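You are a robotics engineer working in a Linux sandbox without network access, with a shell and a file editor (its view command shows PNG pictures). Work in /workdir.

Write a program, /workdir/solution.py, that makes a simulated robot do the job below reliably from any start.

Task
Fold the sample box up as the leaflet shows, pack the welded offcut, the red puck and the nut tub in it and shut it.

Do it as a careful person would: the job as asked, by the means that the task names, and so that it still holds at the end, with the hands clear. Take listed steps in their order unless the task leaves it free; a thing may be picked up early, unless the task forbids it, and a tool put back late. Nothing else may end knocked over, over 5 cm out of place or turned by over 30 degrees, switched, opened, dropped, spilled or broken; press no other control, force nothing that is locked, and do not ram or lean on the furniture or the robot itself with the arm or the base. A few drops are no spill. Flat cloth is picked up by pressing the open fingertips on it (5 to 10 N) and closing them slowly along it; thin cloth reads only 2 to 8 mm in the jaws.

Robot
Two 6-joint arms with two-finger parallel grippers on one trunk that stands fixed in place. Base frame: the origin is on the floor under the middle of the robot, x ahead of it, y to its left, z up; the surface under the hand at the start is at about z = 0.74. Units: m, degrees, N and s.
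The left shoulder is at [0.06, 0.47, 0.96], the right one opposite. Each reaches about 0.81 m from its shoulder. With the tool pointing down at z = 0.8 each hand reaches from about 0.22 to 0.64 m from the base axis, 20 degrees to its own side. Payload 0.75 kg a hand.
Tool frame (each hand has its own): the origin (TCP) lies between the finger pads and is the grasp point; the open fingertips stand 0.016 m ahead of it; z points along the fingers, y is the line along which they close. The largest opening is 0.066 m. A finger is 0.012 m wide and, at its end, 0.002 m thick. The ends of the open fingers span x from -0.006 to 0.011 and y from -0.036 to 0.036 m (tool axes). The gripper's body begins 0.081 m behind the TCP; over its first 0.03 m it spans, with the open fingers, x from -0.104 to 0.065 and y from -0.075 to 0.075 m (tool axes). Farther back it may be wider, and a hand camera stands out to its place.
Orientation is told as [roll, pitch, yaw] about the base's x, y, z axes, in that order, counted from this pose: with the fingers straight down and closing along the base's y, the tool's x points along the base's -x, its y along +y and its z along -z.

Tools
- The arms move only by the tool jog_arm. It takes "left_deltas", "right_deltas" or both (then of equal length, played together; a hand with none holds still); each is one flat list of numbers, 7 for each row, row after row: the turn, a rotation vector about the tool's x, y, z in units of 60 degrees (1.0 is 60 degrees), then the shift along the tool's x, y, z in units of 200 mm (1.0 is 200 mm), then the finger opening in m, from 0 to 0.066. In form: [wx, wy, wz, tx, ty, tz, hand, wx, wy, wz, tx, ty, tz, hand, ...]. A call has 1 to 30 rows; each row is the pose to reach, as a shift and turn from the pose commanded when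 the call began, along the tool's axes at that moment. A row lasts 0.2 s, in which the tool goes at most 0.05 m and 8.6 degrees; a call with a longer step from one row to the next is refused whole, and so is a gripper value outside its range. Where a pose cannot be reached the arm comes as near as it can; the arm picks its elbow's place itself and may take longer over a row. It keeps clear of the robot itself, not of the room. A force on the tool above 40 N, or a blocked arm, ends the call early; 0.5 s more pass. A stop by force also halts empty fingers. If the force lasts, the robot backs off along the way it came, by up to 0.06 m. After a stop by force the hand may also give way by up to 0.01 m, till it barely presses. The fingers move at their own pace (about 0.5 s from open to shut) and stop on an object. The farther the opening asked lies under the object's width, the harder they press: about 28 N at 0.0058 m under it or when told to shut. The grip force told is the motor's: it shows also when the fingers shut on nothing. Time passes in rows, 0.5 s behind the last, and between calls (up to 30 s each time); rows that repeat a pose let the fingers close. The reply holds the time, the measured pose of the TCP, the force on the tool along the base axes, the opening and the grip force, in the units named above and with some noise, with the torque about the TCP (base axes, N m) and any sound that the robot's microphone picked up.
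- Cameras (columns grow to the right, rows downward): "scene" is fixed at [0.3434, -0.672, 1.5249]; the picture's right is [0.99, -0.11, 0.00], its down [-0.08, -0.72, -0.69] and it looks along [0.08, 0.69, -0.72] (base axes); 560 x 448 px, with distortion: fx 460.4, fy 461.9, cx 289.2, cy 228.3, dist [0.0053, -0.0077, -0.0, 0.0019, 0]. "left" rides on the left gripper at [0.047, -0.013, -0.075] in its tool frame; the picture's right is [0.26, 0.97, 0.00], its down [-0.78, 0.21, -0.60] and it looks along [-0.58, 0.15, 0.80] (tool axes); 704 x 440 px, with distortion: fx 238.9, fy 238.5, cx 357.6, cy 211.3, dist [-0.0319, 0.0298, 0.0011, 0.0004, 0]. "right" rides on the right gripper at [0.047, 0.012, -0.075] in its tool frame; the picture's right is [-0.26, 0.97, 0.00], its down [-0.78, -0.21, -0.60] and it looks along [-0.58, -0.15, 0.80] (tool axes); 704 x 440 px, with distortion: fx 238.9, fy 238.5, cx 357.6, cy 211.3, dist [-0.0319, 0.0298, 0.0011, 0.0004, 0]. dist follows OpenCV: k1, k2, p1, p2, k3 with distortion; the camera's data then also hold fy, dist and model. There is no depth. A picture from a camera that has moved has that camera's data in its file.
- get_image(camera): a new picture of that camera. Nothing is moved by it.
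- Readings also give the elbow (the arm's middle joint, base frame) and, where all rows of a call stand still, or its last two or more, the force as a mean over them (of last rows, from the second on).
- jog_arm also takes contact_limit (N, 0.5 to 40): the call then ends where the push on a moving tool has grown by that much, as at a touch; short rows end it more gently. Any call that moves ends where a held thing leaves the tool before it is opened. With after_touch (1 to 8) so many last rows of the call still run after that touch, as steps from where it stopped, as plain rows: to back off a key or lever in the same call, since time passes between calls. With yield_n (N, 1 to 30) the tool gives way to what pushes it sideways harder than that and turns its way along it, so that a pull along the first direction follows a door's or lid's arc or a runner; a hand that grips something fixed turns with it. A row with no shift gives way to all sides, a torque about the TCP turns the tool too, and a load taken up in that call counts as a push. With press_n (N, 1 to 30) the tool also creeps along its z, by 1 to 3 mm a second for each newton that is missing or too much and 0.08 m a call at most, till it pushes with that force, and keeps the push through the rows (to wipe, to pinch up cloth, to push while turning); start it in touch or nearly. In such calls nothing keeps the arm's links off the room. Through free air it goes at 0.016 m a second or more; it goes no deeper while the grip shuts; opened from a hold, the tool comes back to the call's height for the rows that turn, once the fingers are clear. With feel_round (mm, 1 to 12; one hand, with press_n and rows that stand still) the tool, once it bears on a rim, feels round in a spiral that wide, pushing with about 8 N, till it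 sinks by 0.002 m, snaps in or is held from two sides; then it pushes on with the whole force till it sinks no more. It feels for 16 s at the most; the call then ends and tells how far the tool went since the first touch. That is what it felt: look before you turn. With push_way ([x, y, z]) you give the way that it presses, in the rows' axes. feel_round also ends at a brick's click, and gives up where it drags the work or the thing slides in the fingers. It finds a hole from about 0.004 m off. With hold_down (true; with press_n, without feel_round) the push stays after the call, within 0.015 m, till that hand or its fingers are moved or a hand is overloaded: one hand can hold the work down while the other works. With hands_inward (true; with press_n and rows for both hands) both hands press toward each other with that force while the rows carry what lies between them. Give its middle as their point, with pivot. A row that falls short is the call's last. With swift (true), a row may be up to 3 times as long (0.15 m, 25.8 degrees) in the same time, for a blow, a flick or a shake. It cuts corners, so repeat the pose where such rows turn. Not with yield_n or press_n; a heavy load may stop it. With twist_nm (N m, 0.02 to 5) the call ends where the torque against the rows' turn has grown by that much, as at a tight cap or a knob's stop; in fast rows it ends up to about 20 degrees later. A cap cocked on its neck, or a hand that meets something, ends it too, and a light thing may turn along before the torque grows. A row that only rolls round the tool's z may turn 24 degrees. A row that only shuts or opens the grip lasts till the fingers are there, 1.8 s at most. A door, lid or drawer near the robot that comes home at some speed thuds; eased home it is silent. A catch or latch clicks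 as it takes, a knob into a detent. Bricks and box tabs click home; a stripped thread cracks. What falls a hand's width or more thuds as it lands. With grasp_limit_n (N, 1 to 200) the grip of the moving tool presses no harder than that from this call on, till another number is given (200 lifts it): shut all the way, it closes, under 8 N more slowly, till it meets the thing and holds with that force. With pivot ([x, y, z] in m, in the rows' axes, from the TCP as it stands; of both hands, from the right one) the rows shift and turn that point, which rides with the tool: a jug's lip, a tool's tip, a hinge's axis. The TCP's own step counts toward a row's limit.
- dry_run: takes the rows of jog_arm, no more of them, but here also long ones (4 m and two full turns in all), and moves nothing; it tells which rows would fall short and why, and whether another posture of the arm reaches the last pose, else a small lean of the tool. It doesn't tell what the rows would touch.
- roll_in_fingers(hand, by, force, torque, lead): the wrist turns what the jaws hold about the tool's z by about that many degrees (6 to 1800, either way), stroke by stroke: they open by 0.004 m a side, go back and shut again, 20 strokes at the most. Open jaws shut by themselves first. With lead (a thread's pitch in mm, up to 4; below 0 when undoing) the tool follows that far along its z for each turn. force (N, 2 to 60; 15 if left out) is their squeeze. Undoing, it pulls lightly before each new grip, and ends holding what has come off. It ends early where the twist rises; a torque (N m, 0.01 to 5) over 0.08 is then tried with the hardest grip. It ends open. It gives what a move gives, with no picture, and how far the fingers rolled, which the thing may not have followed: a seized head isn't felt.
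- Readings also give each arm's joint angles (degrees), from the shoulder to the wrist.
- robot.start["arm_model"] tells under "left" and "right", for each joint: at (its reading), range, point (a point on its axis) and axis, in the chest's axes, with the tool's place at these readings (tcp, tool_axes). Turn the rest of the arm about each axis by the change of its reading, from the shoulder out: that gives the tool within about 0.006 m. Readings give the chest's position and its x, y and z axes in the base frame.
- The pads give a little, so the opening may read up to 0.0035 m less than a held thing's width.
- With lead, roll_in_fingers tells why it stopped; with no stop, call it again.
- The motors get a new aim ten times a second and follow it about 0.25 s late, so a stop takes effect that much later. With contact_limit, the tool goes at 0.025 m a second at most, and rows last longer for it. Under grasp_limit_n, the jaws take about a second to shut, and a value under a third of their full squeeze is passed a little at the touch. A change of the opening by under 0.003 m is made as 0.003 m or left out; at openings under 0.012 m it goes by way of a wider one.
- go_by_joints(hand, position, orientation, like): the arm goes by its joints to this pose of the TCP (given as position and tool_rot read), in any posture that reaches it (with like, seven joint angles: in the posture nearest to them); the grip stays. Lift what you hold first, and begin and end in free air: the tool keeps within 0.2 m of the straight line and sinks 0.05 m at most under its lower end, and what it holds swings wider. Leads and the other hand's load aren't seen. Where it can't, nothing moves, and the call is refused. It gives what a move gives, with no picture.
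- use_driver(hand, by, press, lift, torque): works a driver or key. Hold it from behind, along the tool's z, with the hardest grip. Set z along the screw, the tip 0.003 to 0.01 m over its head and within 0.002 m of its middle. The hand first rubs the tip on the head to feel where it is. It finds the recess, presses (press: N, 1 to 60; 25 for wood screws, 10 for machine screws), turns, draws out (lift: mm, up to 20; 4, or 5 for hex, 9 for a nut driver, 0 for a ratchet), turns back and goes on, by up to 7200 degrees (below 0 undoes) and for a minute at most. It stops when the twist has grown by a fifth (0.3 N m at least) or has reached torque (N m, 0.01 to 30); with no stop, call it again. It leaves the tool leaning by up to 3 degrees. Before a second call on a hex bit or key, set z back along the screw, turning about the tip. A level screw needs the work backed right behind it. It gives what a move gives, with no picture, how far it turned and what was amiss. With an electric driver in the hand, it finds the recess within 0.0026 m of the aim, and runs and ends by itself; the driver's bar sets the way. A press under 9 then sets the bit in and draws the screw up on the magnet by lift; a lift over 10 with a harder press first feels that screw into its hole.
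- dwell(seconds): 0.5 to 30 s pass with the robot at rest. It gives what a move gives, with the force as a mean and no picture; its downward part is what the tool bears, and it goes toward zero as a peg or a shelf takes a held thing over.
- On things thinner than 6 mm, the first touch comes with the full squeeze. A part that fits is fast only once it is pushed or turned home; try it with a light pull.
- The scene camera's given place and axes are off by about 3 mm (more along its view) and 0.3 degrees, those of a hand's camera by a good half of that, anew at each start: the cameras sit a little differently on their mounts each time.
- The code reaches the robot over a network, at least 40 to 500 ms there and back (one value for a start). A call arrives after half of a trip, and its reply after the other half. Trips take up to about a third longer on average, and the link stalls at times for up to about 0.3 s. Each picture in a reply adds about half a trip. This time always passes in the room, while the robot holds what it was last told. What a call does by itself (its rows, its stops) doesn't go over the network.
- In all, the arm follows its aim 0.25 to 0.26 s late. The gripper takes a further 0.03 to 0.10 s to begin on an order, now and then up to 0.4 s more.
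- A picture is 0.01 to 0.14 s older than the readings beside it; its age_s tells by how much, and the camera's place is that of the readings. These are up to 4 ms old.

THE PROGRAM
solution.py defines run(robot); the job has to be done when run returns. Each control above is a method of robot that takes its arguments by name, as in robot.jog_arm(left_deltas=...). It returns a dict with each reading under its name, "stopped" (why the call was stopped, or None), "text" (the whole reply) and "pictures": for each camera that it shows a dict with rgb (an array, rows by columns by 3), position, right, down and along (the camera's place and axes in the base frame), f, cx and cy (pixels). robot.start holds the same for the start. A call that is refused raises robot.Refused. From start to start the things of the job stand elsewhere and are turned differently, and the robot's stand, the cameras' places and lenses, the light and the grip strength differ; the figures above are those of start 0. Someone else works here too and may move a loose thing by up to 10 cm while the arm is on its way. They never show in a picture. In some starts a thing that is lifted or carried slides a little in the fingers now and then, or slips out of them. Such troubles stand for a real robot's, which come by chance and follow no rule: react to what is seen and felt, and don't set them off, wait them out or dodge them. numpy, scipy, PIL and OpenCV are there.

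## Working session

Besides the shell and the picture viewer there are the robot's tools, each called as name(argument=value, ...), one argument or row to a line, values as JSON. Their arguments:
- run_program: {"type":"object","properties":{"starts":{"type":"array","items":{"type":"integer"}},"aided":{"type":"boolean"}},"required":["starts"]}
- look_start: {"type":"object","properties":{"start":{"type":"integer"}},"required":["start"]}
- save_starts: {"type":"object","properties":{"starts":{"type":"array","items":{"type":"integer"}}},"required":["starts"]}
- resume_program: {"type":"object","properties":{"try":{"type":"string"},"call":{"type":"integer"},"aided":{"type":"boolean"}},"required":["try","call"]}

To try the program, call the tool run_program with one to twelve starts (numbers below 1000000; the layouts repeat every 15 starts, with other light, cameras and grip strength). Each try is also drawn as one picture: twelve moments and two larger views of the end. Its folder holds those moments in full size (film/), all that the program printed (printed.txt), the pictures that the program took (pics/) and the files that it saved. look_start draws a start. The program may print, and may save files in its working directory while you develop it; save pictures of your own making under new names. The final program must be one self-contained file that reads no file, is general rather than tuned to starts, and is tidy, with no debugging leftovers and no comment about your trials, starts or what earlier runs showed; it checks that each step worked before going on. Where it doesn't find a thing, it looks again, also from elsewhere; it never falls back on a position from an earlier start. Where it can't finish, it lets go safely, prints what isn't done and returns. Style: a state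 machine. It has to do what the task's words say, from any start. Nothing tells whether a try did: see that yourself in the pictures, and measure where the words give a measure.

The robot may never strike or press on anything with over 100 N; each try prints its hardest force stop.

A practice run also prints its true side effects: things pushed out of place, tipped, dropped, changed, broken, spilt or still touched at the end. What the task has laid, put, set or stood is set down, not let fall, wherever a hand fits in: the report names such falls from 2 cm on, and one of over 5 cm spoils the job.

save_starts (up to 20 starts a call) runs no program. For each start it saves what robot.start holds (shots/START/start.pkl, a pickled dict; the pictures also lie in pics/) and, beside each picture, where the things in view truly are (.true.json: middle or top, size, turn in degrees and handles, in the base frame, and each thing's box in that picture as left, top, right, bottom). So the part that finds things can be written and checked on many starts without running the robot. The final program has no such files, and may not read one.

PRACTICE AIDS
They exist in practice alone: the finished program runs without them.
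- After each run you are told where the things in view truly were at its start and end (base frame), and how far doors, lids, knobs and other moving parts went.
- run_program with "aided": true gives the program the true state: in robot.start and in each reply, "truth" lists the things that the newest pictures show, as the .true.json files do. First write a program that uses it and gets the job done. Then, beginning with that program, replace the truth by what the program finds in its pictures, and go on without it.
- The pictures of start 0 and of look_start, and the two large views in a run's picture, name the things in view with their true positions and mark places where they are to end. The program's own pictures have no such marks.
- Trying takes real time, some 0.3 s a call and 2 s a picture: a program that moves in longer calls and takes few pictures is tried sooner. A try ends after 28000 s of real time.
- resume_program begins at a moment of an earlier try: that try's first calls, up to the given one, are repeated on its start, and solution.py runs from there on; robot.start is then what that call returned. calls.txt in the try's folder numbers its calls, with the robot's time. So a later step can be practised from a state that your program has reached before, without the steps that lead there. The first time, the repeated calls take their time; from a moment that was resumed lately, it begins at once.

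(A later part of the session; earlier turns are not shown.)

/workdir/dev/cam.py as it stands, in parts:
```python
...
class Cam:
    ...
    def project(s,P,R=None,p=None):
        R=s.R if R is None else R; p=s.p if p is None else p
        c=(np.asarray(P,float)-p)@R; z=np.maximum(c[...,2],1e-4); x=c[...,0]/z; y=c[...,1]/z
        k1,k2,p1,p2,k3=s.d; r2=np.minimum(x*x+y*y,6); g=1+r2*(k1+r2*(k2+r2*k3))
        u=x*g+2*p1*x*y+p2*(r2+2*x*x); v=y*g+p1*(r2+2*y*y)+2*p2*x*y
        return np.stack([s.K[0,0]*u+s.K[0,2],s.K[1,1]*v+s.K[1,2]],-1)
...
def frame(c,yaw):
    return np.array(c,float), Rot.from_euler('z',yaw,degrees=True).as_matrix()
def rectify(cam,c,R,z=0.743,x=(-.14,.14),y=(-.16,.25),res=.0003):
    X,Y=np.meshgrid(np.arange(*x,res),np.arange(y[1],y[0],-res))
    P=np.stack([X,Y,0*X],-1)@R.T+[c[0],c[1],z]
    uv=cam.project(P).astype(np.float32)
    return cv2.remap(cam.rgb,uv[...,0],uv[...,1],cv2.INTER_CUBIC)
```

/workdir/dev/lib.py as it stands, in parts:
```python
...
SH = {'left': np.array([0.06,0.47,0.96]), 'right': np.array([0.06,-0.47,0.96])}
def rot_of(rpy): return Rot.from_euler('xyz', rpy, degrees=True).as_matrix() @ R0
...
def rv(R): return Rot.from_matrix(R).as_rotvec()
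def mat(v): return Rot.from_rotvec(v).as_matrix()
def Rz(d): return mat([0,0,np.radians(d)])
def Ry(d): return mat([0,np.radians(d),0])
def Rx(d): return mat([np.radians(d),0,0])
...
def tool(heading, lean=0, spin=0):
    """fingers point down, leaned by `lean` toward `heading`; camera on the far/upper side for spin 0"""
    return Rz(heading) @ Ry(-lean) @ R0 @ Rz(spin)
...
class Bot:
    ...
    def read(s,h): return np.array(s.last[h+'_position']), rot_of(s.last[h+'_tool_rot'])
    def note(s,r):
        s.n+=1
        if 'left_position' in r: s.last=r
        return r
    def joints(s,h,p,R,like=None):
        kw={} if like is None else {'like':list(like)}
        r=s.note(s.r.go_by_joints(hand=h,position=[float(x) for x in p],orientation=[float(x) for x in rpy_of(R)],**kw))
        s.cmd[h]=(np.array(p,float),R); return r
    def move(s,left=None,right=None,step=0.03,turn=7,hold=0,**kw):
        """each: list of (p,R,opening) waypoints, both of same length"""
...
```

View /workdir/v/m.png

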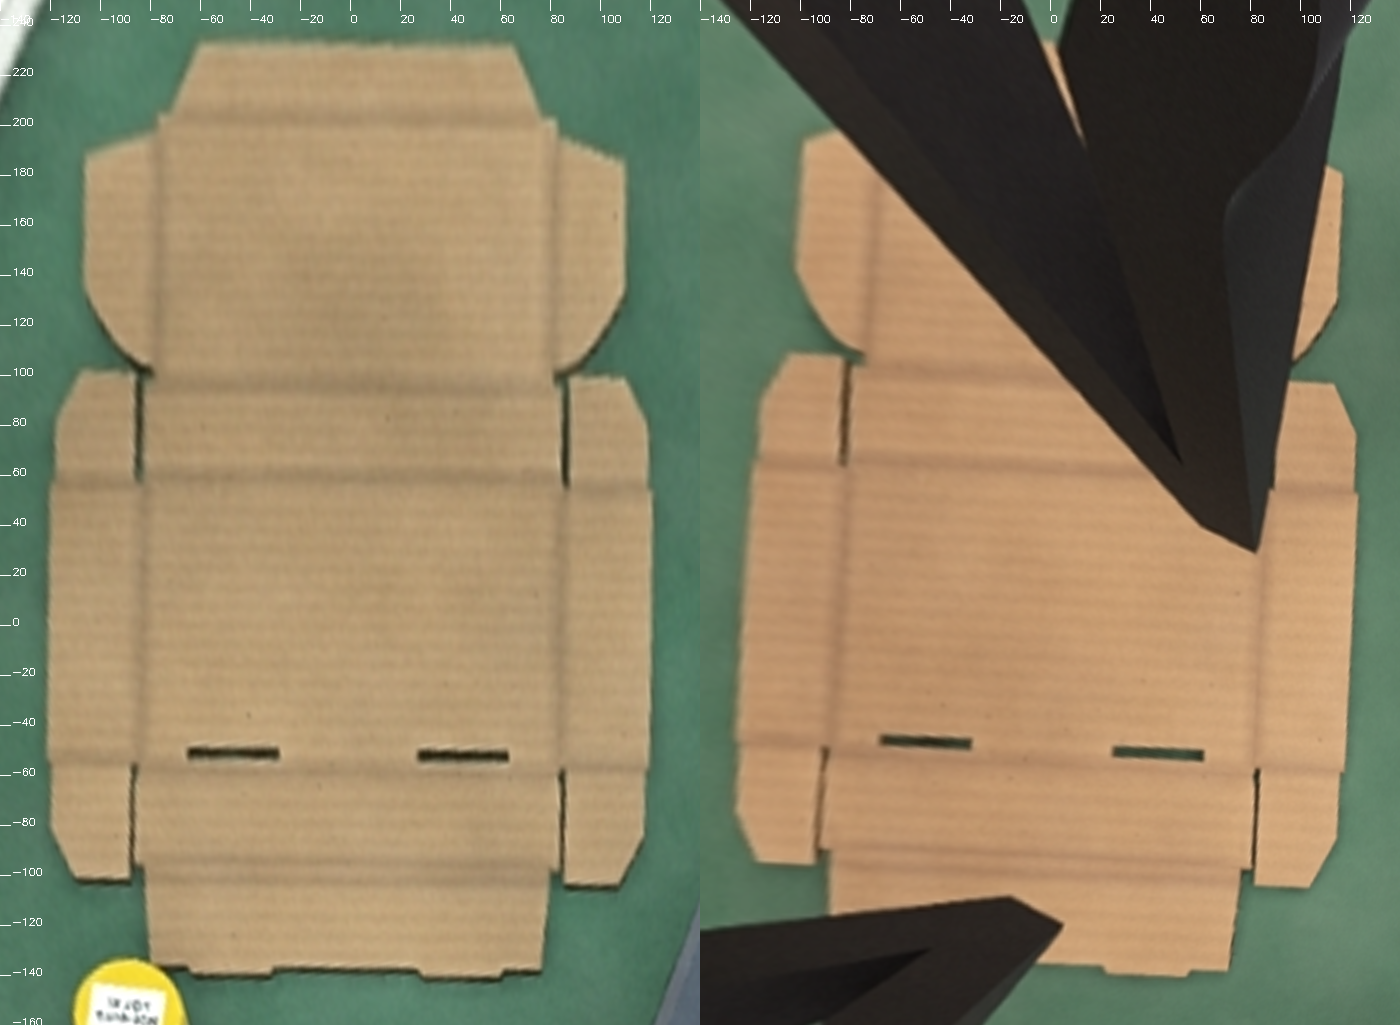

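```bash
cd /workdir; cat > dev/flat.py <<'EOF'
from cam import *
from scipy.ndimage import map_coordinates
HALF=np.array([(0,233),(63,233),(75,204),(79,204),(79,197),(108,187),(108,137),(102,123),(94,111),(84,102),(79,100),
 (79,96),(82.5,96),(82.5,59),(87,56),(87,101),(109,101),(119,83),(119,56),(121,56),(121,-56),(119,-56),(119,-84),(109,-102),(87,-102),(87,-56),(85.5,-59),(85.5,-96),(81,-96),(81,-103),(79,-138),(62,-138),(61,-141),(31,-141),(30,-138),(0,-138)],float)
def outline(half=HALF,step=4):
    P=[];N=[];I=[]
    for i,(a,b) in enumerate(zip(half[:-1],half[1:])):
        L=np.linalg.norm(b-a)
        if L<9 or i in(12,14,24,26): continue
        t=(b-a)/L; n=np.array([-t[1],t[0]])
        for s in np.linspace(2.5,L-2.5,max(2,int(L/step))):
            for m in (1,-1): P.append((a+t*s)*[m,1]); N.append(n*[m,1]); I.append((i,s/L,m))
    return np.array(P)/1000,np.array(N),I
def cardness(rgb):
    f=rgb.astype(np.float32); return (f[...,0]-f[...,1]), f.max(-1)
def measure(cam,R,p,c,Rb,P,N,rng,img):
    D,V=img
    W=np.c_[P,np.zeros(len(P))]@Rb.T+[c[0],c[1],0.743]; Nw=np.c_[N,np.zeros(len(P))]@Rb.T
    W[((p-W)*Nw).sum(1)>0,2]=0.740
    uv=cam.project(W,R,p); T=np.cross([0,0,1],Nw); t=cam.project(W+T*1e-3,R,p)-uv; t/=np.linalg.norm(t,axis=1)[:,None]+1e-9
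    n=np.c_[t[:,1],-t[:,0]]; n*=np.sign(((cam.project(W+Nw*1e-3,R,p)-uv)*n).sum(1))[:,None]
    s=np.arange(-rng-3,rng+3.01,.5); S=uv[:,None]+s[None,:,None]*n[:,None]
    d=map_coordinates(D,[S[...,1],S[...,0]],order=1,cval=np.nan); v=map_coordinates(V,[S[...,1],S[...,0]],order=1,cval=0)
    out=np.full(len(P),np.nan)
    for k in range(len(P)):
        g=d[k,:-10]-d[k,10:]; ok=(d[k,:-10]>10)&(d[k,10:]<-8)
        if not ok.any(): continue
        g=np.where(ok,g-0.3*abs(s[5:-5]),-1); j=int(np.argmax(g)); seg=d[k,j:j+11]
        lvl=(seg[0]+seg[-1])/2; q=np.nonzero((seg[:-1]>=lvl)&(seg[1:]<lvl))[0]
        if len(q): q=q[0]; out[k]=s[j+q]+.5*(seg[q]-lvl)/(seg[q]-seg[q+1])
    ok=np.isfinite(out)&(((W-p)@R)[:,2]>0.03)
    return W,uv+n*np.nan_to_num(out)[:,None],n,ok
def fit_cam(cam,c,Rb,half=HALF):
    from scipy.optimize import least_squares
    P,N,I=outline(half); img=cardness(cam.rgb); R,p=cam.R,cam.p
    for rng,fs in((25,6),(15,3),(8,1.5),(4,.5),(3,.3)):
        W,q,n,ok=measure(cam,R,p,c,Rb,P,N,rng,img)
        def f(x): return np.r_[((cam.project(W[ok],Rot.from_rotvec(x[:3]).as_matrix()@R,p+x[3:])-q[ok])*n[ok]).sum(1),x[:3]*3,x[3:]*10]
        r=least_squares(f,np.zeros(6),loss='cauchy',f_scale=fs,x_scale=[.01]*3+[.001]*3); R=Rot.from_rotvec(r.x[:3]).as_matrix()@R; p=p+r.x[3:]
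    return R,p,(W,q,n,ok,I),np.median(abs(r.fun[:-6]))
EOF
cat > dev/t1.py <<'EOF'
import sys,pickle,glob; sys.path.insert(0,'/workdir/dev')
from flat import *; from lib import *
c,Rb=frame([0.497,0.087,0],167.3)
for k in range(10):
    d=pickle.load(open(f'/workdir/runs/003_start0/shot_{k}_left.pkl','rb')); cam=Cam(d['pic'])
    R,p,m,res=fit_cam(cam,c,Rb)
    tp=np.array(d['read']['left_position']); tR=rot_of(d['read']['left_tool_rot'])
    dR=R@cam.R.T; tcp=p+dR@(tp-cam.p)
    print(k,m[3].sum(),round(res,2),'rot',np.degrees(rv(dR)).round(2),'tool',np.degrees(tR.T@rv(dR)).round(2),'cam',((p-cam.p)*1e3).round(1),'tcp',((tcp-tp)*1e3).round(1),d['read']['left_joint angles'],'camintool',(tR.T@(cam.p-tp)*1e3).round(1))
EOF
python3 dev/t1.py
```

```text
0 197 0.14 rot [-0.33  0.86  2.84] tool [ 0.83  0.44 -2.83] cam [-1.1 -1.7  1.6] tcp [-1.3 -0.1  1. ] [41.0, 27.4, 0.0, 82.0, 0.2, 71.2, 1.0] camintool [ 45.4 -12.4 -75. ]
1 187 0.13 rot [-0.3   0.87  2.96] tool [ 0.77  0.46 -2.97] cam [-1.  -2.1  1.7] tcp [-1.2 -0.2  1.2] [40.9, 32.1, 0.0, 85.4, 0.3, 62.2, 0.7] camintool [ 45.5 -12.3 -74.9]
2 125 0.08 rot [-0.64  1.01  2.9 ] tool [ 0.64  0.34 -3.06] cam [-1.3 -1.3  1.1] tcp [-1.1  0.6  0.5] [41.0, 39.9, 0.0, 81.2, 0.3, 49.4, 0.7] camintool [ 45.4 -12.2 -75. ]
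3 153 0.13 rot [-0.59  1.07  2.98] tool [ 0.45  0.24 -3.18] cam [-2.2 -1.6  0.3] tcp [-1.3  0.4 -0.2] [51.3, 35.5, 0.0, 81.6, -0.5, 49.2, 1.7] camintool [ 45.6 -12.4 -74.8]
4 122 0.07 rot [-1.05  1.6   2.63] tool [ 0.03  0.22 -3.25] cam [-1.8 -1.   0.6] tcp [-0.4  1.2 -0.1] [51.3, 37.1, 0.0, 82.1, -1.3, 25.7, 2.2] camintool [ 45.9 -12.3 -74. ]
5 150 0.08 rot [-0.35  0.69  2.95] tool [ 0.28 -0.78 -2.94] cam [-3.7  0.  -0.4] tcp [-2.4 -1.6  0.1] [40.3, 36.4, 0.0, 78.6, 0.6, 66.3, -89.6] camintool [ 47.  -11.1 -75. ]
6 85 0.08 rot [-0.12  0.49  2.8 ] tool [-0.29  0.47 -2.8 ] cam [0.1 0.1 0.7] tcp [-2.8  0.8  0.4] [40.1, 36.3, 0.0, 78.0, 0.4, 66.8, 89.4] camintool [ 47.1 -13.9 -75.1]
7 127 0.14 rot [-1.22  1.48  2.65] tool [-0.11  0.48 -3.23] cam [2.  1.3 1.9] tcp [0.2 2.9 0.1] [40.4, 22.9, 0.0, 108.1, 0.3, 19.9, 60.5] camintool [ 46.4 -13.6 -74.3]
8 78 0.1 rot [-2.46 -2.33  2.27] tool [-0.24 -3.27 -2.42] cam [-16.2   2.4  -6.9] tcp [-13.5   3.6  -2.7] [34.9, 38.1, 0.0, 62.7, -2.5, 49.8, 6.5] camintool [ 45.8 -12.8 -74.1]
9 155 0.1 rot [-0.41  0.66  3.07] tool [ 0.76  0.23 -3.06] cam [-1.7 -1.5  1.2] tcp [-1.6  0.2  0.8] [38.5, 25.7, 0.0, 96.8, 0.4, 57.9, -1.3] camintool [ 45.3 -12.2 -75.1]
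```

```bash
cd /workdir; python3 -c "
import sys; sys.path.insert(0,'dev')
from cam import *; import pickle
ims=[]
for i in range(15):
    d=pickle.load(open(f'shots/{i}/start.pkl','rb')); c=Cam(d['pictures']['scene'])
    a=rectify(c,*frame([0,0,0],-90),z=0.74,x=(-.55,.55),y=(0.1,0.85),res=.002)[...,::-1].copy()
    for x in (.2,.3,.4,.5,.6,.7): cv2.line(a,(0,int((.85-x)/.002)),(550,int((.85-x)/.002)),(255,255,0) if x==.3 else (150,150,150),1)
    for y in np.arange(-.4,.41,.2): cv2.line(a,(int((.55+y)/.002),0),(int((.55+y)/.002),375),(150,150,150),1)
    cv2.putText(a,str(i),(10,30),0,1,(0,255,255),2); ims.append(a[:375,:550])
cv2.imwrite('v/m.png',np.vstack([np.hstack(ims[i:i+3]) for i in range(0,15,3)]))
"
```

```text
(no output)
```

View /workdir/v/m.png

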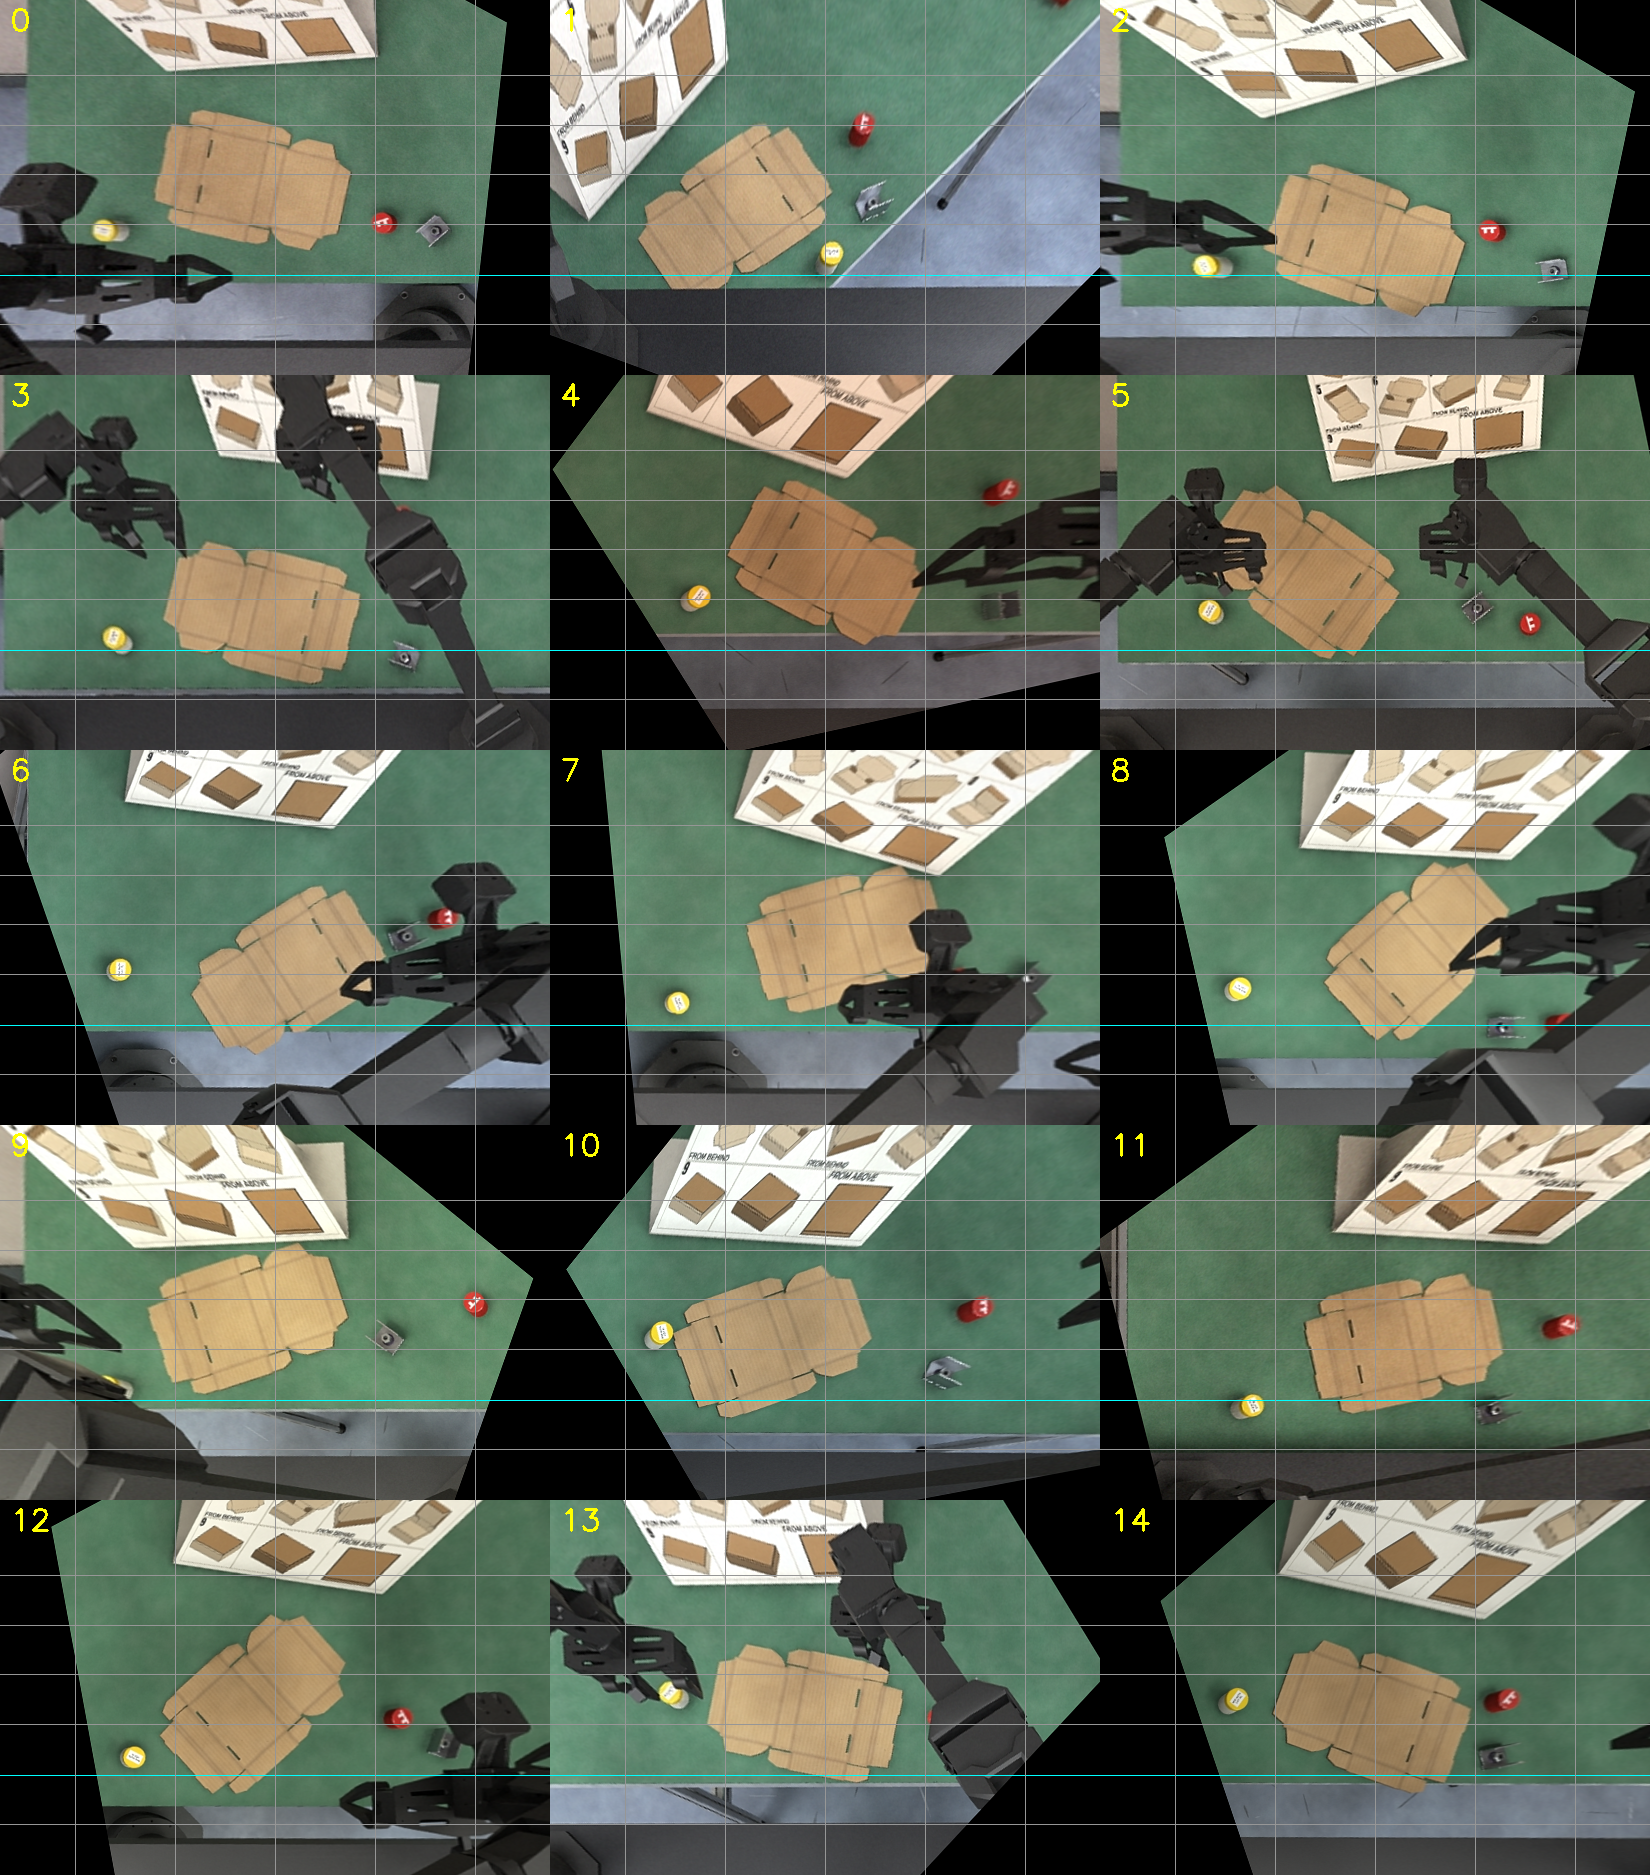

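```bash
cd /workdir; cat > dev/kin.py <<'EOF'
from lib import *
SG={'left':-1.,'right':1.}
FL=np.array([[0,0,1.],[0,1,0],[-1,0,0]])
L1=np.hypot(.3,.06); A1=np.degrees(np.arctan2(.06,.3)); L2=.3; L3=.1997
def fk(h,q):
    s=SG[h]; B=Rz(s*q[0]); e=SH[h]+B@Ry(q[1]+A1)@[0,0,L1]; F=B@Ry(q[1]+q[2]-90); w=e+F@[L2,0,0]
    R=F@Rx(s*q[3])@Ry(q[4])@Rx(s*q[5])@FL
    return w+L3*R[:,2],R
def ik(h,p,R,near=None):
    s=SG[h]; w=np.asarray(p)-L3*R[:,2]-SH[h]; d=np.linalg.norm(w); r=np.hypot(w[0],w[1])
    q0=s*np.degrees(np.arctan2(w[1],w[0])); d=min(d,L1+L2-1e-5)
    a=np.degrees(np.arccos((L1**2+d*d-L2**2)/(2*L1*d))); b=np.degrees(np.arccos((d*d-L1**2-L2**2)/(2*L1*L2)))
    q1=np.degrees(np.arctan2(r,w[2]))-a-A1; q2=b+A1
    M=(Rz(s*q0)@Ry(q1+q2-90)).T@R@FL.T
    q4=np.degrees(np.arccos(np.clip(M[0,0],-1,1))); q3=np.degrees(np.arctan2(M[1,0],-M[2,0])); q5=np.degrees(np.arctan2(M[0,1],M[0,2]))
    q=np.array([q0,q1,q2,s*q3,q4,s*q5])
    if near is not None:
        o=q.copy(); o[4]*=-1; o[3]=(o[3]+360)%360-180; o[5]=(o[5]+360)%360-180
        if abs(o-near).sum()<abs(q-near).sum(): q=o
    return q
def qread(r,h): return np.delete(np.array(r[h+'_joint angles']),2)
def jac(h,q):
    p,R=fk(h,q); J=np.zeros((6,6))
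    for i in range(6):
        d=np.zeros(6); d[i]=1e-3; p2,R2=fk(h,q+d); J[:,i]=np.r_[p2-p,rv(R2@R.T)]/np.radians(1e-3)
    return J
EOF
cat > solution.py <<'EOF'
import sys; sys.path.insert(0,'/workdir/dev')
from kin import *
def run(robot):
    t0=time.time()
    b=Bot(robot); rng=np.random.default_rng(0); D=[]
    def rec():
        D.append({h:(b.cmd[h],b.read(h),qread(b.last,h),b.last[h+'_force'],b.last[h+'_wrist_torque']) for h in SH})
    base={'left':(np.array([0.40,0.15,0.85]),tool(-60,20)),'right':(np.array([0.40,-0.15,0.85]),tool(60,20))}
    for h in SH: b.joints(h,*base[h]); rec()
    for k in range(60):
        a=[0.002,0.005,0.01,0.02,0.03][k%5]; W={}
        if k==30: base={'left':(np.array([0.35,0.2,0.85]),tool(-100,35,60)),'right':(np.array([0.48,-0.12,0.85]),tool(20,30,-70))}
        for h in SH:
            p,R=b.cmd[h]
            if k%5==4 or k==30: p,R=base[h]
            W[h]=(p+rng.normal(size=3)*a*.7,mat(rng.normal(size=3)*a*3)@R)
        b.move(**W); rec()
        if k%10==9: b.note(robot.dwell(seconds=1.5)); rec()
    pickle.dump(D,open('servo.pkl','wb'))
    print(time.time()-t0, b.last['time'])
EOF
cat > dev/t2.py <<'EOF'
import sys,pickle,glob; sys.path.insert(0,'/workdir/dev')
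from kin import *
np.set_printoptions(precision=2)
D=pickle.load(open(sys.argv[1]+'/servo.pkl','rb'))
for h in [sys.argv[2]]:
    prev=None
    for d in D[1:int(sys.argv[3])]:
        c,r,q,F,T=d[h]; qc=ik(h,*c); qr=ik(h,*r)
        tau=jac(h,qr).T@np.r_[F,T]
        if prev is not None: print((qc-prev).round(1),(qr-qc).round(2),tau.round(2),abs(qr-q).max().round(2))
        prev=qc
EOF
```

```text
(no output)
```

run_program(
  starts=[13,3],
)

```text
start 13: the program ran to its end; ended at 75 s after 68 calls; force stops 0; side effects: none; picture: runs/004_start13/film.png
truly, at the start (base frame, m): sample box middle [0.418, -0.005, 0.741], turned -11.0 degrees; welded offcut middle [0.452, -0.307, 0.751], turned 140.0 degrees; sample box inside top [0.418, -0.003, 0.743], turned -11.0 degrees; red puck middle [0.405, -0.23, 0.75], turned -86.0 degrees; nut tub middle [0.454, 0.294, 0.753], turned -41.0 degrees; sample box left back ear middle [0.333, 0.091, 0.741], turned to 0.0 degrees (shut 90.0, open 0.0); sample box left lid wing middle [0.357, 0.163, 0.741], turned to 0.0 degrees (shut 90.0, open 0.0); sample box left side middle [0.317, 0.015, 0.741], turned to 0.0 degrees (shut 90.0, open 0.0); sample box back wall middle [0.433, 0.071, 0.741], turned to -0.0 degrees (shut 90.0, open 0.0); sample box inner wall middle [0.394, -0.124, 0.741], turned to 0.0 degrees (shut 90.0, open 0.0); sample box lid middle [0.447, 0.142, 0.741], turned to -0.0 degrees (shut 90.0, open 0.0); sample box wall top middle [0.398, -0.103, 0.741], turned to -0.0 degrees (shut 90.0, open 0.0); sample box front wall middle [0.402, -0.081, 0.741], turned to -0.0 degrees (shut 90.0, open 0.0); sample box lid flap middle [0.461, 0.209, 0.741], turned to 0.0 degrees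 (shut 90.0, open 0.0); sample box left front ear middle [0.302, -0.062, 0.741], turned to 0.0 degrees (shut 90.0, open 0.0); sample box right front ear middle [0.503, -0.102, 0.741], turned to -0.0 degrees (shut 90.0, open 0.0)
truly, at the end (base frame, m): sample box middle [0.418, -0.005, 0.741], turned -11.0 degrees; welded offcut middle [0.452, -0.307, 0.751], turned 140.0 degrees; sample box inside top [0.418, -0.003, 0.743], turned -11.0 degrees; red puck middle [0.405, -0.23, 0.75], turned -86.0 degrees; nut tub middle [0.454, 0.294, 0.753], turned -41.0 degrees; sample box inner wall middle [0.394, -0.124, 0.741], turned to 0.0 degrees (shut 90.0, open 0.0); sample box right front ear middle [0.503, -0.102, 0.741], turned to -0.0 degrees (shut 90.0, open 0.0); sample box left lid wing middle [0.357, 0.163, 0.741], turned to 0.0 degrees (shut 90.0, open 0.0); sample box wall top middle [0.398, -0.103, 0.741], turned to -0.0 degrees (shut 90.0, open 0.0); sample box front wall middle [0.402, -0.081, 0.741], turned to -0.0 degrees (shut 90.0, open 0.0); sample box lid flap middle [0.461, 0.209, 0.741], turned to 0.0 degrees (shut 90.0, open 0.0); sample box lid middle [0.447, 0.142, 0.741], turned to -0.0 degrees (shut 90.0, open 0.0); sample box left back ear middle [0.333, 0.091, 0.741], turned to 0.0 degrees (shut 90.0, open 0.0); sample box right side middle [0.518, -0.025, 0.741], turned to 0.0 degrees (shut 90.0, open 0.0); sample box back wall middle [0.433, 0.071, 0.741], turned to -0.0 degrees (shut 90.0, open 0.0); sample box left front ear middle [0.302, -0.062, 0.741], turned to 0.0 degrees (shut 90.0, open 0.0)
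truly, parts that move: sample box left back ear turns from 90 (shut) to 0 (open) degrees: 0 at the start, 0 to 0 on the way, 0 at the end; sample box left lid wing turns from 90 (shut) to 0 (open) degrees: 0 at the start, 0 to 0 on the way, 0 at the end; sample box left side turns from 90 (shut) to 0 (open) degrees: 0 at the start, 0 to 0 on the way, 0 at the end; sample box back wall turns from 90 (shut) to 0 (open) degrees: -0 at the start, -0 to -0 on the way, -0 at the end; sample box inner wall turns from 90 (shut) to 0 (open) degrees: 0 at the start, 0 to 0 on the way, 0 at the end; sample box lid turns from 90 (shut) to 0 (open) degrees: -0 at the start, -0 to -0 on the way, -0 at the end; sample box wall top turns from 90 (shut) to 0 (open) degrees: -0 at the start, -0 to -0 on the way, -0 at the end; sample box front wall turns from 90 (shut) to 0 (open) degrees: -0 at the start, -0 to -0 on the way, -0 at the end
46.63948726654053 74.8

start 3: the program ran to its end; ended at 78 s after 68 calls; force stops 0; side effects: none; picture: runs/004_start3/film.png
truly, at the start (base frame, m): sample box middle [0.378, -0.015, 0.741], turned -14.0 degrees; welded offcut middle [0.29, -0.258, 0.751], turned -110.0 degrees; sample box inside top [0.378, -0.014, 0.743], turned -14.0 degrees; red puck middle [0.565, -0.258, 0.75], turned 38.0 degrees; nut tub middle [0.324, 0.311, 0.753], turned -18.0 degrees; sample box left back ear middle [0.297, 0.084, 0.741], turned to 0.0 degrees (shut 90.0, open 0.0); sample box back wall middle [0.396, 0.06, 0.741], turned to -0.0 degrees (shut 90.0, open 0.0); sample box left lid wing middle [0.324, 0.155, 0.741], turned to 0.0 degrees (shut 90.0, open 0.0); sample box lid middle [0.414, 0.131, 0.741], turned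 to -0.0 degrees (shut 90.0, open 0.0); sample box left side middle [0.278, 0.009, 0.741], turned to 0.0 degrees (shut 90.0, open 0.0); sample box lid flap middle [0.43, 0.197, 0.741], turned to 0.0 degrees (shut 90.0, open 0.0); sample box right back ear middle [0.495, 0.035, 0.741], turned to 0.0 degrees (shut 90.0, open 0.0); sample box right lid wing middle [0.504, 0.111, 0.741], turned to 0.0 degrees (shut 90.0, open 0.0); sample box front wall middle [0.359, -0.091, 0.741], turned to -0.0 degrees (shut 90.0, open 0.0); sample box left front ear middle [0.26, -0.067, 0.741], turned to 0.0 degrees (shut 90.0, open 0.0); sample box right side middle [0.477, -0.04, 0.741], turned to 0.0 degrees (shut 90.0, open 0.0)
truly, at the end (base frame, m): sample box middle [0.377, -0.016, 0.742], turned -14.0 degrees; welded offcut middle [0.29, -0.258, 0.751], turned -110.0 degrees; sample box inside top [0.378, -0.014, 0.743], turned -14.0 degrees; nut tub middle [0.324, 0.311, 0.753], turned -18.0 degrees; sample box right front ear middle [0.458, -0.116, 0.742], turned to 0.0 degrees (shut 90.0, open 0.0); sample box left lid wing middle [0.324, 0.155, 0.741], turned to -0.0 degrees (shut 90.0, open 0.0); sample box inner wall middle [0.348, -0.133, 0.742], turned to 0.0 degrees (shut 90.0, open 0.0); sample box wall top middle [0.353, -0.112, 0.742], turned to -0.0 degrees (shut 90.0, open 0.0); sample box front wall middle [0.358, -0.091, 0.742], turned to -0.0 degrees (shut 90.0, open 0.0); sample box right side middle [0.477, -0.04, 0.742], turned to 0.0 degrees (shut 90.0, open 0.0); sample box lid flap middle [0.43, 0.196, 0.741], turned to 0.0 degrees (shut 90.0, open 0.0); sample box lid middle [0.413, 0.13, 0.742], turned to 0.0 degrees (shut 90.0, open 0.0); sample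 box left back ear middle [0.296, 0.084, 0.742], turned to 0.0 degrees (shut 90.0, open 0.0); sample box back wall middle [0.396, 0.06, 0.742], turned to 0.0 degrees (shut 90.0, open 0.0); sample box right back ear middle [0.495, 0.034, 0.742], turned to 0.0 degrees (shut 90.0, open 0.0); sample box left front ear middle [0.259, -0.067, 0.742], turned to -0.0 degrees (shut 90.0, open 0.0)
truly, parts that move: sample box left back ear turns from 90 (shut) to 0 (open) degrees: 0 at the start, 0 to 0 on the way, 0 at the end; sample box back wall turns from 90 (shut) to 0 (open) degrees: -0 at the start, -0 to -0 on the way, 0 at the end; sample box left lid wing turns from 90 (shut) to 0 (open) degrees: 0 at the start, 0 to 0 on the way, -0 at the end; sample box lid turns from 90 (shut) to 0 (open) degrees: -0 at the start, -0 to -0 on the way, 0 at the end; sample box left side turns from 90 (shut) to 0 (open) degrees: 0 at the start, 0 to 0 on the way, 0 at the end; sample box lid flap turns from 90 (shut) to 0 (open) degrees: 0 at the start, 0 to 0 on the way, 0 at the end; sample box right back ear turns from 90 (shut) to 0 (open) degrees: 0 at the start, 0 to 0 on the way, 0 at the end; sample box right lid wing turns from 90 (shut) to 0 (open) degrees: 0 at the start, 0 to 0 on the way, 0 at the end
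49.26224088668823 77.7
```

```bash
cd /workdir; ls -la --time-style=full-iso runs/004*/servo.pkl runs/004*/solution.py; python3 dev/t2.py runs/004_start13 right 42
```

```text
-rw-r--r-- 1 agent agent 61627 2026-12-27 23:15:24.152103728 +0000 runs/004_start13/servo.pkl
-rw-r--r-- 1 agent agent   979 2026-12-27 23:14:36.986006550 +0000 runs/004_start13/solution.py
-rw-r--r-- 1 agent agent 61627 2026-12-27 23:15:26.265397263 +0000 runs/004_start3/servo.pkl
-rw-r--r-- 1 agent agent   979 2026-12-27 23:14:36.403723075 +0000 runs/004_start3/solution.py
[ 0.2  0.5 -0.6 -1.   0.2  0.8] [-0.25  0.17  0.57  0.3   0.01 -0.23] [-0.59 -1.37  0.33 -0.05  0.69  0.06] 0.24
[-0.   0.2  0.2  1.5 -1.4 -1.6] [-0.13  0.16  0.35 -0.59  0.33  0.42] [ 0.18 -0.97  0.51 -0.11  0.72 -0.11] 0.2
[-0.  -0.8  1.9  2.5 -1.1 -2.6] [-0.09  1.07 -0.   -0.36  0.07  0.4 ] [-0.26 -0.2  -2.64 -0.06 -1.26 -0.11] 0.12
[ -2.5   5.4 -10.9   3.7  12.2  -9.1] [ 0.2   0.3   1.01 -0.29 -0.29  0.03] [ 0.81  1.08  4.2  -0.35  2.17 -0.08] 0.09
[  7.4 -10.8  18.6 -13.6 -21.4  24.9] [-0.01  1.69 -0.2  -0.11  0.59  0.31] [-0.11  0.94 -3.63  0.14 -1.9   0.09] 0.21
[ 0.2  0.5 -1.2 -1.3  1.3  0.9] [-0.22  1.23  0.93  0.71 -0.08 -0.81] [-0.54  2.92  3.18 -0.02  0.95  0.09] 0.13
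[ 1.2  0.7 -1.4 -3.6  0.8  5. ] [ 0.03  0.52  1.08 -0.29 -0.42  0.28] [-0.39  1.5   3.77  0.08  1.55  0.12] 0.2
[ 1.2  1.7 -2.5 -0.5  2.  -0.3] [-0.    0.07  1.13 -0.42 -0.21  0.65] [-0.09  0.69  4.01 -0.03  1.89 -0.02] 0.19
[ 0.6 -2.8  1.1 -7.3  3.5  3. ] [-0.18  1.58 -0.03  0.21 -0.3   0.02] [-0.13  0.78 -3.54 -0.02 -2.29  0.08] 0.05
[-14.7   4.   -9.2  30.5  14.4 -38.3] [ 0.11  0.07  1.   -0.46 -0.26  0.25] [ 1.23  0.4   3.76 -0.35  2.05 -0.15] 0.11
[0. 0. 0. 0. 0. 0.] [ 0.07  0.08  0.95  0.03 -0.14 -0.15] [ 0.82  0.48  3.44 -0.34  1.84 -0.08] 0.16
[ 0.4 -0.2  0.5 -0.6 -0.5  0.5] [-0.32  0.36  0.4   0.27  0.27 -0.45] [-0.73 -1.05 -0.42  0.03  0.21  0.12] 0.07
[ 0.9 -0.7  0.9  0.6 -0.3  0.2] [-0.07  1.04  0.24 -0.32 -0.08 -0.01] [-0.43 -0.04 -2.47  0.04 -1.51 -0.08] 0.14
[ 0.9  0.2  0.8 -1.8 -1.7  4.2] [-0.2   0.92 -0.23  0.12  0.73 -0.19] [-1.11 -1.05 -2.91  0.16 -1.34  0.09] 0.09
[ 1.  -4.3  0.9 -3.3  1.8  8.9] [-0.04  1.57  0.12 -0.13 -0.03  0.12] [-0.54  0.34 -4.12  0.19 -2.68 -0.03] 0.1
[  3.1   8.4   9.4   0.3 -31.2  -4.3] [-0.26  0.19 -0.12  0.41  0.7  -0.79] [ 0.16 -2.39 -2.47  0.   -0.76 -0.09] 0.3
[ 0.7 -0.1  0.1 -4.  -0.8  4.5] [-0.2   0.35 -0.05  0.6   0.37 -0.3 ] [-0.7  -1.85 -1.27  0.04 -0.29  0.06] 0.31
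[ 0.8  0.2  0.5 -4.7 -1.6  4. ] [-0.03  0.3  -0.13  0.23  0.37 -0.25] [-0.98 -2.51 -2.31  0.   -0.73  0.04] 0.26
[ 1.2  2.2 -2.1  2.8 -1.  -2.3] [-0.13  0.36  0.96 -0.22  0.05  0.18] [ 0.58 -0.47  2.76 -0.14  1.48 -0.14] 0.49
[ -0.4   1.1   0.6  33.3  -0.1 -29.9] [ 0.15  0.26  0.25  0.57 -0.21 -0.9 ] [ 0.46 -1.32 -0.3  -0.04  0.03 -0.08] 1.04
[  6.6  -7.    8.6 -93.3   7.6  95.4] [-0.07  1.61 -0.14  0.4  -0.32  0.03] [ 0.04  1.37 -2.78 -0.13 -1.39  0.08] 0.1
[0. 0. 0. 0. 0. 0.] [-0.02  1.52  0.07 -0.43 -0.16  0.5 ] [ 0.22  1.   -2.91 -0.13 -1.35  0.1 ] 0.32
[ 0.6  0.4 -0.8  0.9  0.9 -0.6] [-0.3   1.11  0.87  0.28 -0.47 -0.29] [-0.27  2.48  2.34  0.08  0.39 -0.11] 0.38
[ 1.8  1.1 -0.8 -4.   1.2  5.3] [-0.1   0.19  0.84 -0.29 -0.31  0.55] [-0.63 -0.55  2.8   0.37  1.04  0.1 ] 0.45
[-0.3  3.5 -4.6 -1.3  2.7 -0.7] [ 0.05  0.1   0.95  0.6  -0.41 -0.43] [-0.58 -0.36  2.75  0.25  1.04 -0.02] 0.41
[  1.7   6.4   2.4 -28.6   0.3  33.7] [ 0.04 -0.89  0.05  0.95  0.03 -1.32] [ 0.42 -7.4  -0.75 -0.07  0.56 -0.07] 0.37
[  -8.4  -12.    -5.8   90.4    1.7 -102. ] [ 0.09  1.59  0.93 -0.08 -0.28 -0.03] [ 0.29  3.68  2.68 -0.02  0.62  0.01] 0.1
[-0.1 -0.2  0.3  0.1 -0.3 -0. ] [ 0.15  1.61  0.41 -0.29  0.38  0.1 ] [ 0.06  3.41  1.17  0.06 -0.12  0.08] 0.13
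[ 1.  -0.3  0.3 -3.  -0.5  3. ] [-0.13  1.78  0.1   0.12  0.53 -0.21] [-0.26  2.15 -0.89  0.1  -0.65  0.1 ] 0.17
[-1.3 -1.3  0.7  0.8  1.4 -1.2] [ 0.11  1.68 -0.22 -0.37  0.09  0.22] [ 0.07  0.83 -3.34 -0.02 -2.09 -0.07] 0.09
[ 0.2  3.8 -6.6 -8.7  5.6  6.6] [-0.13  0.26  0.8   0.56  0.08 -0.6 ] [-0.75  0.4   3.57 -0.04  1.86  0.08] 0.08
[ -8.9   6.2 -10.4  21.1  12.6 -21.8] [ 0.11  0.24  0.97 -0.69 -0.32  0.6 ] [ 0.68  0.77  4.28 -0.4   2.31 -0.09] 0.09
[0. 0. 0. 0. 0. 0.] [ 0.08  0.24  0.88 -0.53 -0.27  0.56] [ 0.64  0.15  3.41 -0.33  1.92 -0.1 ] 0.2
[  8.5   3.3  -4.  -42.4 -12.1  13.1] [-0.09  0.4   0.77  0.24  0.23  0.17] [-0.7  -0.14  2.98  0.2   1.99  0.07] 0.12
[ 0.8  1.1 -1.1 -2.7  0.9  2.2] [-0.07  0.33  1.    0.14 -0.4  -0.07] [-0.62  0.44  3.68  0.36  1.86  0.09] 0.1
[-0.8  0.8 -1.7  1.9  1.7 -3. ] [ 0.09  0.4   0.7   0.22  0.14 -0.37] [-0.35  0.68  4.23  0.24  2.19 -0.09] 0.19
[ 3.8  1.4  3.8 -9.9 -8.8 10.6] [ 0.07  0.33 -0.16  0.56  0.64 -0.19] [-0.16 -2.42 -2.18 -0.11 -0.45  0.11] 0.17
[ -4.3  -3.7   0.3  21.4   5.4 -16.2] [ 0.09  2.05 -0.01 -0.39 -0.39 -0.1 ] [ 0.17  1.8  -3.01 -0.21 -2.26 -0.1 ] 0.1
[ 0.1 -0.1 -0.4  0.5  1.2 -0.1] [ 0.05  2.16  0.34 -0.59 -0.03  0.27] [-0.13  3.4   0.43 -0.13 -0.64 -0.11] 0.08
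[-0.9 -0.7  0.6  4.1 -0.5 -5.5] [ 0.21  2.03 -0.07 -0.42  0.23  0.12] [ 0.37  1.6  -3.31 -0.13 -2.06 -0.08] 0.18
```

```bash
cd /workdir; cat > dev/t3.py <<'EOF'
import sys,pickle,glob; sys.path.insert(0,'/workdir/dev')
from kin import *
np.set_printoptions(precision=2)
for run in sys.argv[1:]:
  D=pickle.load(open(run+'/servo.pkl','rb'))
  for h in SH:
    prev=None; X=[]
    for d in D[1:]:
        c,r,q,F,T=d[h]; qc=ik(h,*c,near=q); qr=ik(h,*r,near=q)
        if prev is not None:
            B=Rz(SG[h]*qr[0])[:,0]; xe=L1*np.sin(np.radians(qr[1]+A1)); xw=xe+L2*np.sin(np.radians(qr[1]+qr[2])); xt=(r[0]-SH[h])@B
            X.append(np.r_[qc-prev,qr-qc,xe,xw,xt])
        prev=qc
    X=np.array(X); out=[]
    for j in range(6):
        o=[]
        for sg in (1,-1):
            m=X[:,j]*sg>2; o.append(f'{X[m,6+j].mean():5.2f}+-{X[m,6+j].std():.2f}')
        out.append('/'.join(o))
    print(run[-7:],h[0],' | '.join(out))
    for sg in (1,-1):
        m=X[:,1]*sg>2; print('   xw',X[m,13].round(2)[:12],'\n   e2',X[m,7][:12])
EOF
python3 dev/t3.py runs/004_start13 runs/004_start3
```

```text
start13 l  0.68+-1.21/ 1.20+-1.43 | -1.07+-1.90/ 1.51+-0.47 | -2.15+-3.62/-4.22+-5.51 | -9.97+-13.43/-9.43+-12.16 |  5.05+-6.35/ 2.67+-4.36 | -78.87+-147.05/-62.16+-135.77
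   xw [0.4  0.39 0.35 0.46 0.42 0.44 0.35 0.39 0.37 0.37] 
   e2 [ 0.25  0.24  0.29  0.21  0.13  0.27 -4.69 -4.03 -0.39 -2.94]
   xw [0.39 0.39 0.36 0.4  0.37 0.35 0.36 0.35] 
   e2 [1.9  1.72 1.63 1.8  1.6  1.52 1.64 0.3 ]
start13 r -0.77+-1.00/-0.72+-1.12 | -0.55+-1.22/ 1.14+-0.93 | -0.96+-0.99/ 0.80+-0.36 |  9.51+-10.01/ 5.59+-9.77 |  0.32+-1.26/ 3.44+-3.81 | -4.33+-7.94/-7.51+-8.10
   xw [0.44 0.41 0.38 0.38 0.37 0.36 0.4  0.44 0.45 0.44 0.45 0.47] 
   e2 [ 0.3   0.07  0.19  0.36  0.1  -0.89  0.26  0.24  0.4  -3.33 -2.13 -2.15]
   xw [0.37 0.38 0.4  0.34 0.38 0.45 0.45 0.45 0.47 0.47 0.43] 
   e2 [ 1.69  1.58  1.57  1.61  1.59  2.05  2.   -1.02  0.04  1.26  0.17]
_start3 l  1.67+-2.37/ 1.90+-2.34 | -2.11+-2.99/ 1.04+-1.55 | -1.86+-2.94/-2.70+-3.65 | -9.25+-12.37/-8.26+-10.73 |  4.20+-5.26/ 2.50+-4.03 | -78.70+-147.11/-61.70+-135.82
   xw [0.4  0.39 0.35 0.46 0.42 0.44 0.35 0.38 0.36 0.35] 
   e2 [ 0.05  0.18  0.27  0.22  0.28  0.26 -4.75 -7.36 -3.7  -6.59]
   xw [0.39 0.39 0.36 0.4  0.37 0.34 0.36 0.34] 
   e2 [ 1.68  1.82  1.15  1.94  1.72  1.36  1.68 -3.02]
_start3 r -0.76+-0.97/-0.75+-1.10 | -0.68+-1.25/ 1.16+-0.97 | -1.00+-1.10/ 0.79+-0.33 |  9.54+-10.33/ 5.44+-9.55 |  0.41+-1.16/ 3.46+-3.89 | -4.28+-7.71/-7.36+-8.37
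   xw [0.44 0.41 0.38 0.38 0.36 0.36 0.39 0.44 0.45 0.44 0.45 0.47] 
   e2 [ 0.32  0.26  0.02  0.1  -0.03 -1.46  0.11  0.17  0.28 -3.47 -2.2  -2.25]
   xw [0.37 0.38 0.4  0.34 0.38 0.45 0.44 0.45 0.47 0.47 0.43] 
   e2 [ 1.7   1.75  1.66  1.58  1.6   2.21  1.92 -1.14 -0.03  1.16  0.37]
```

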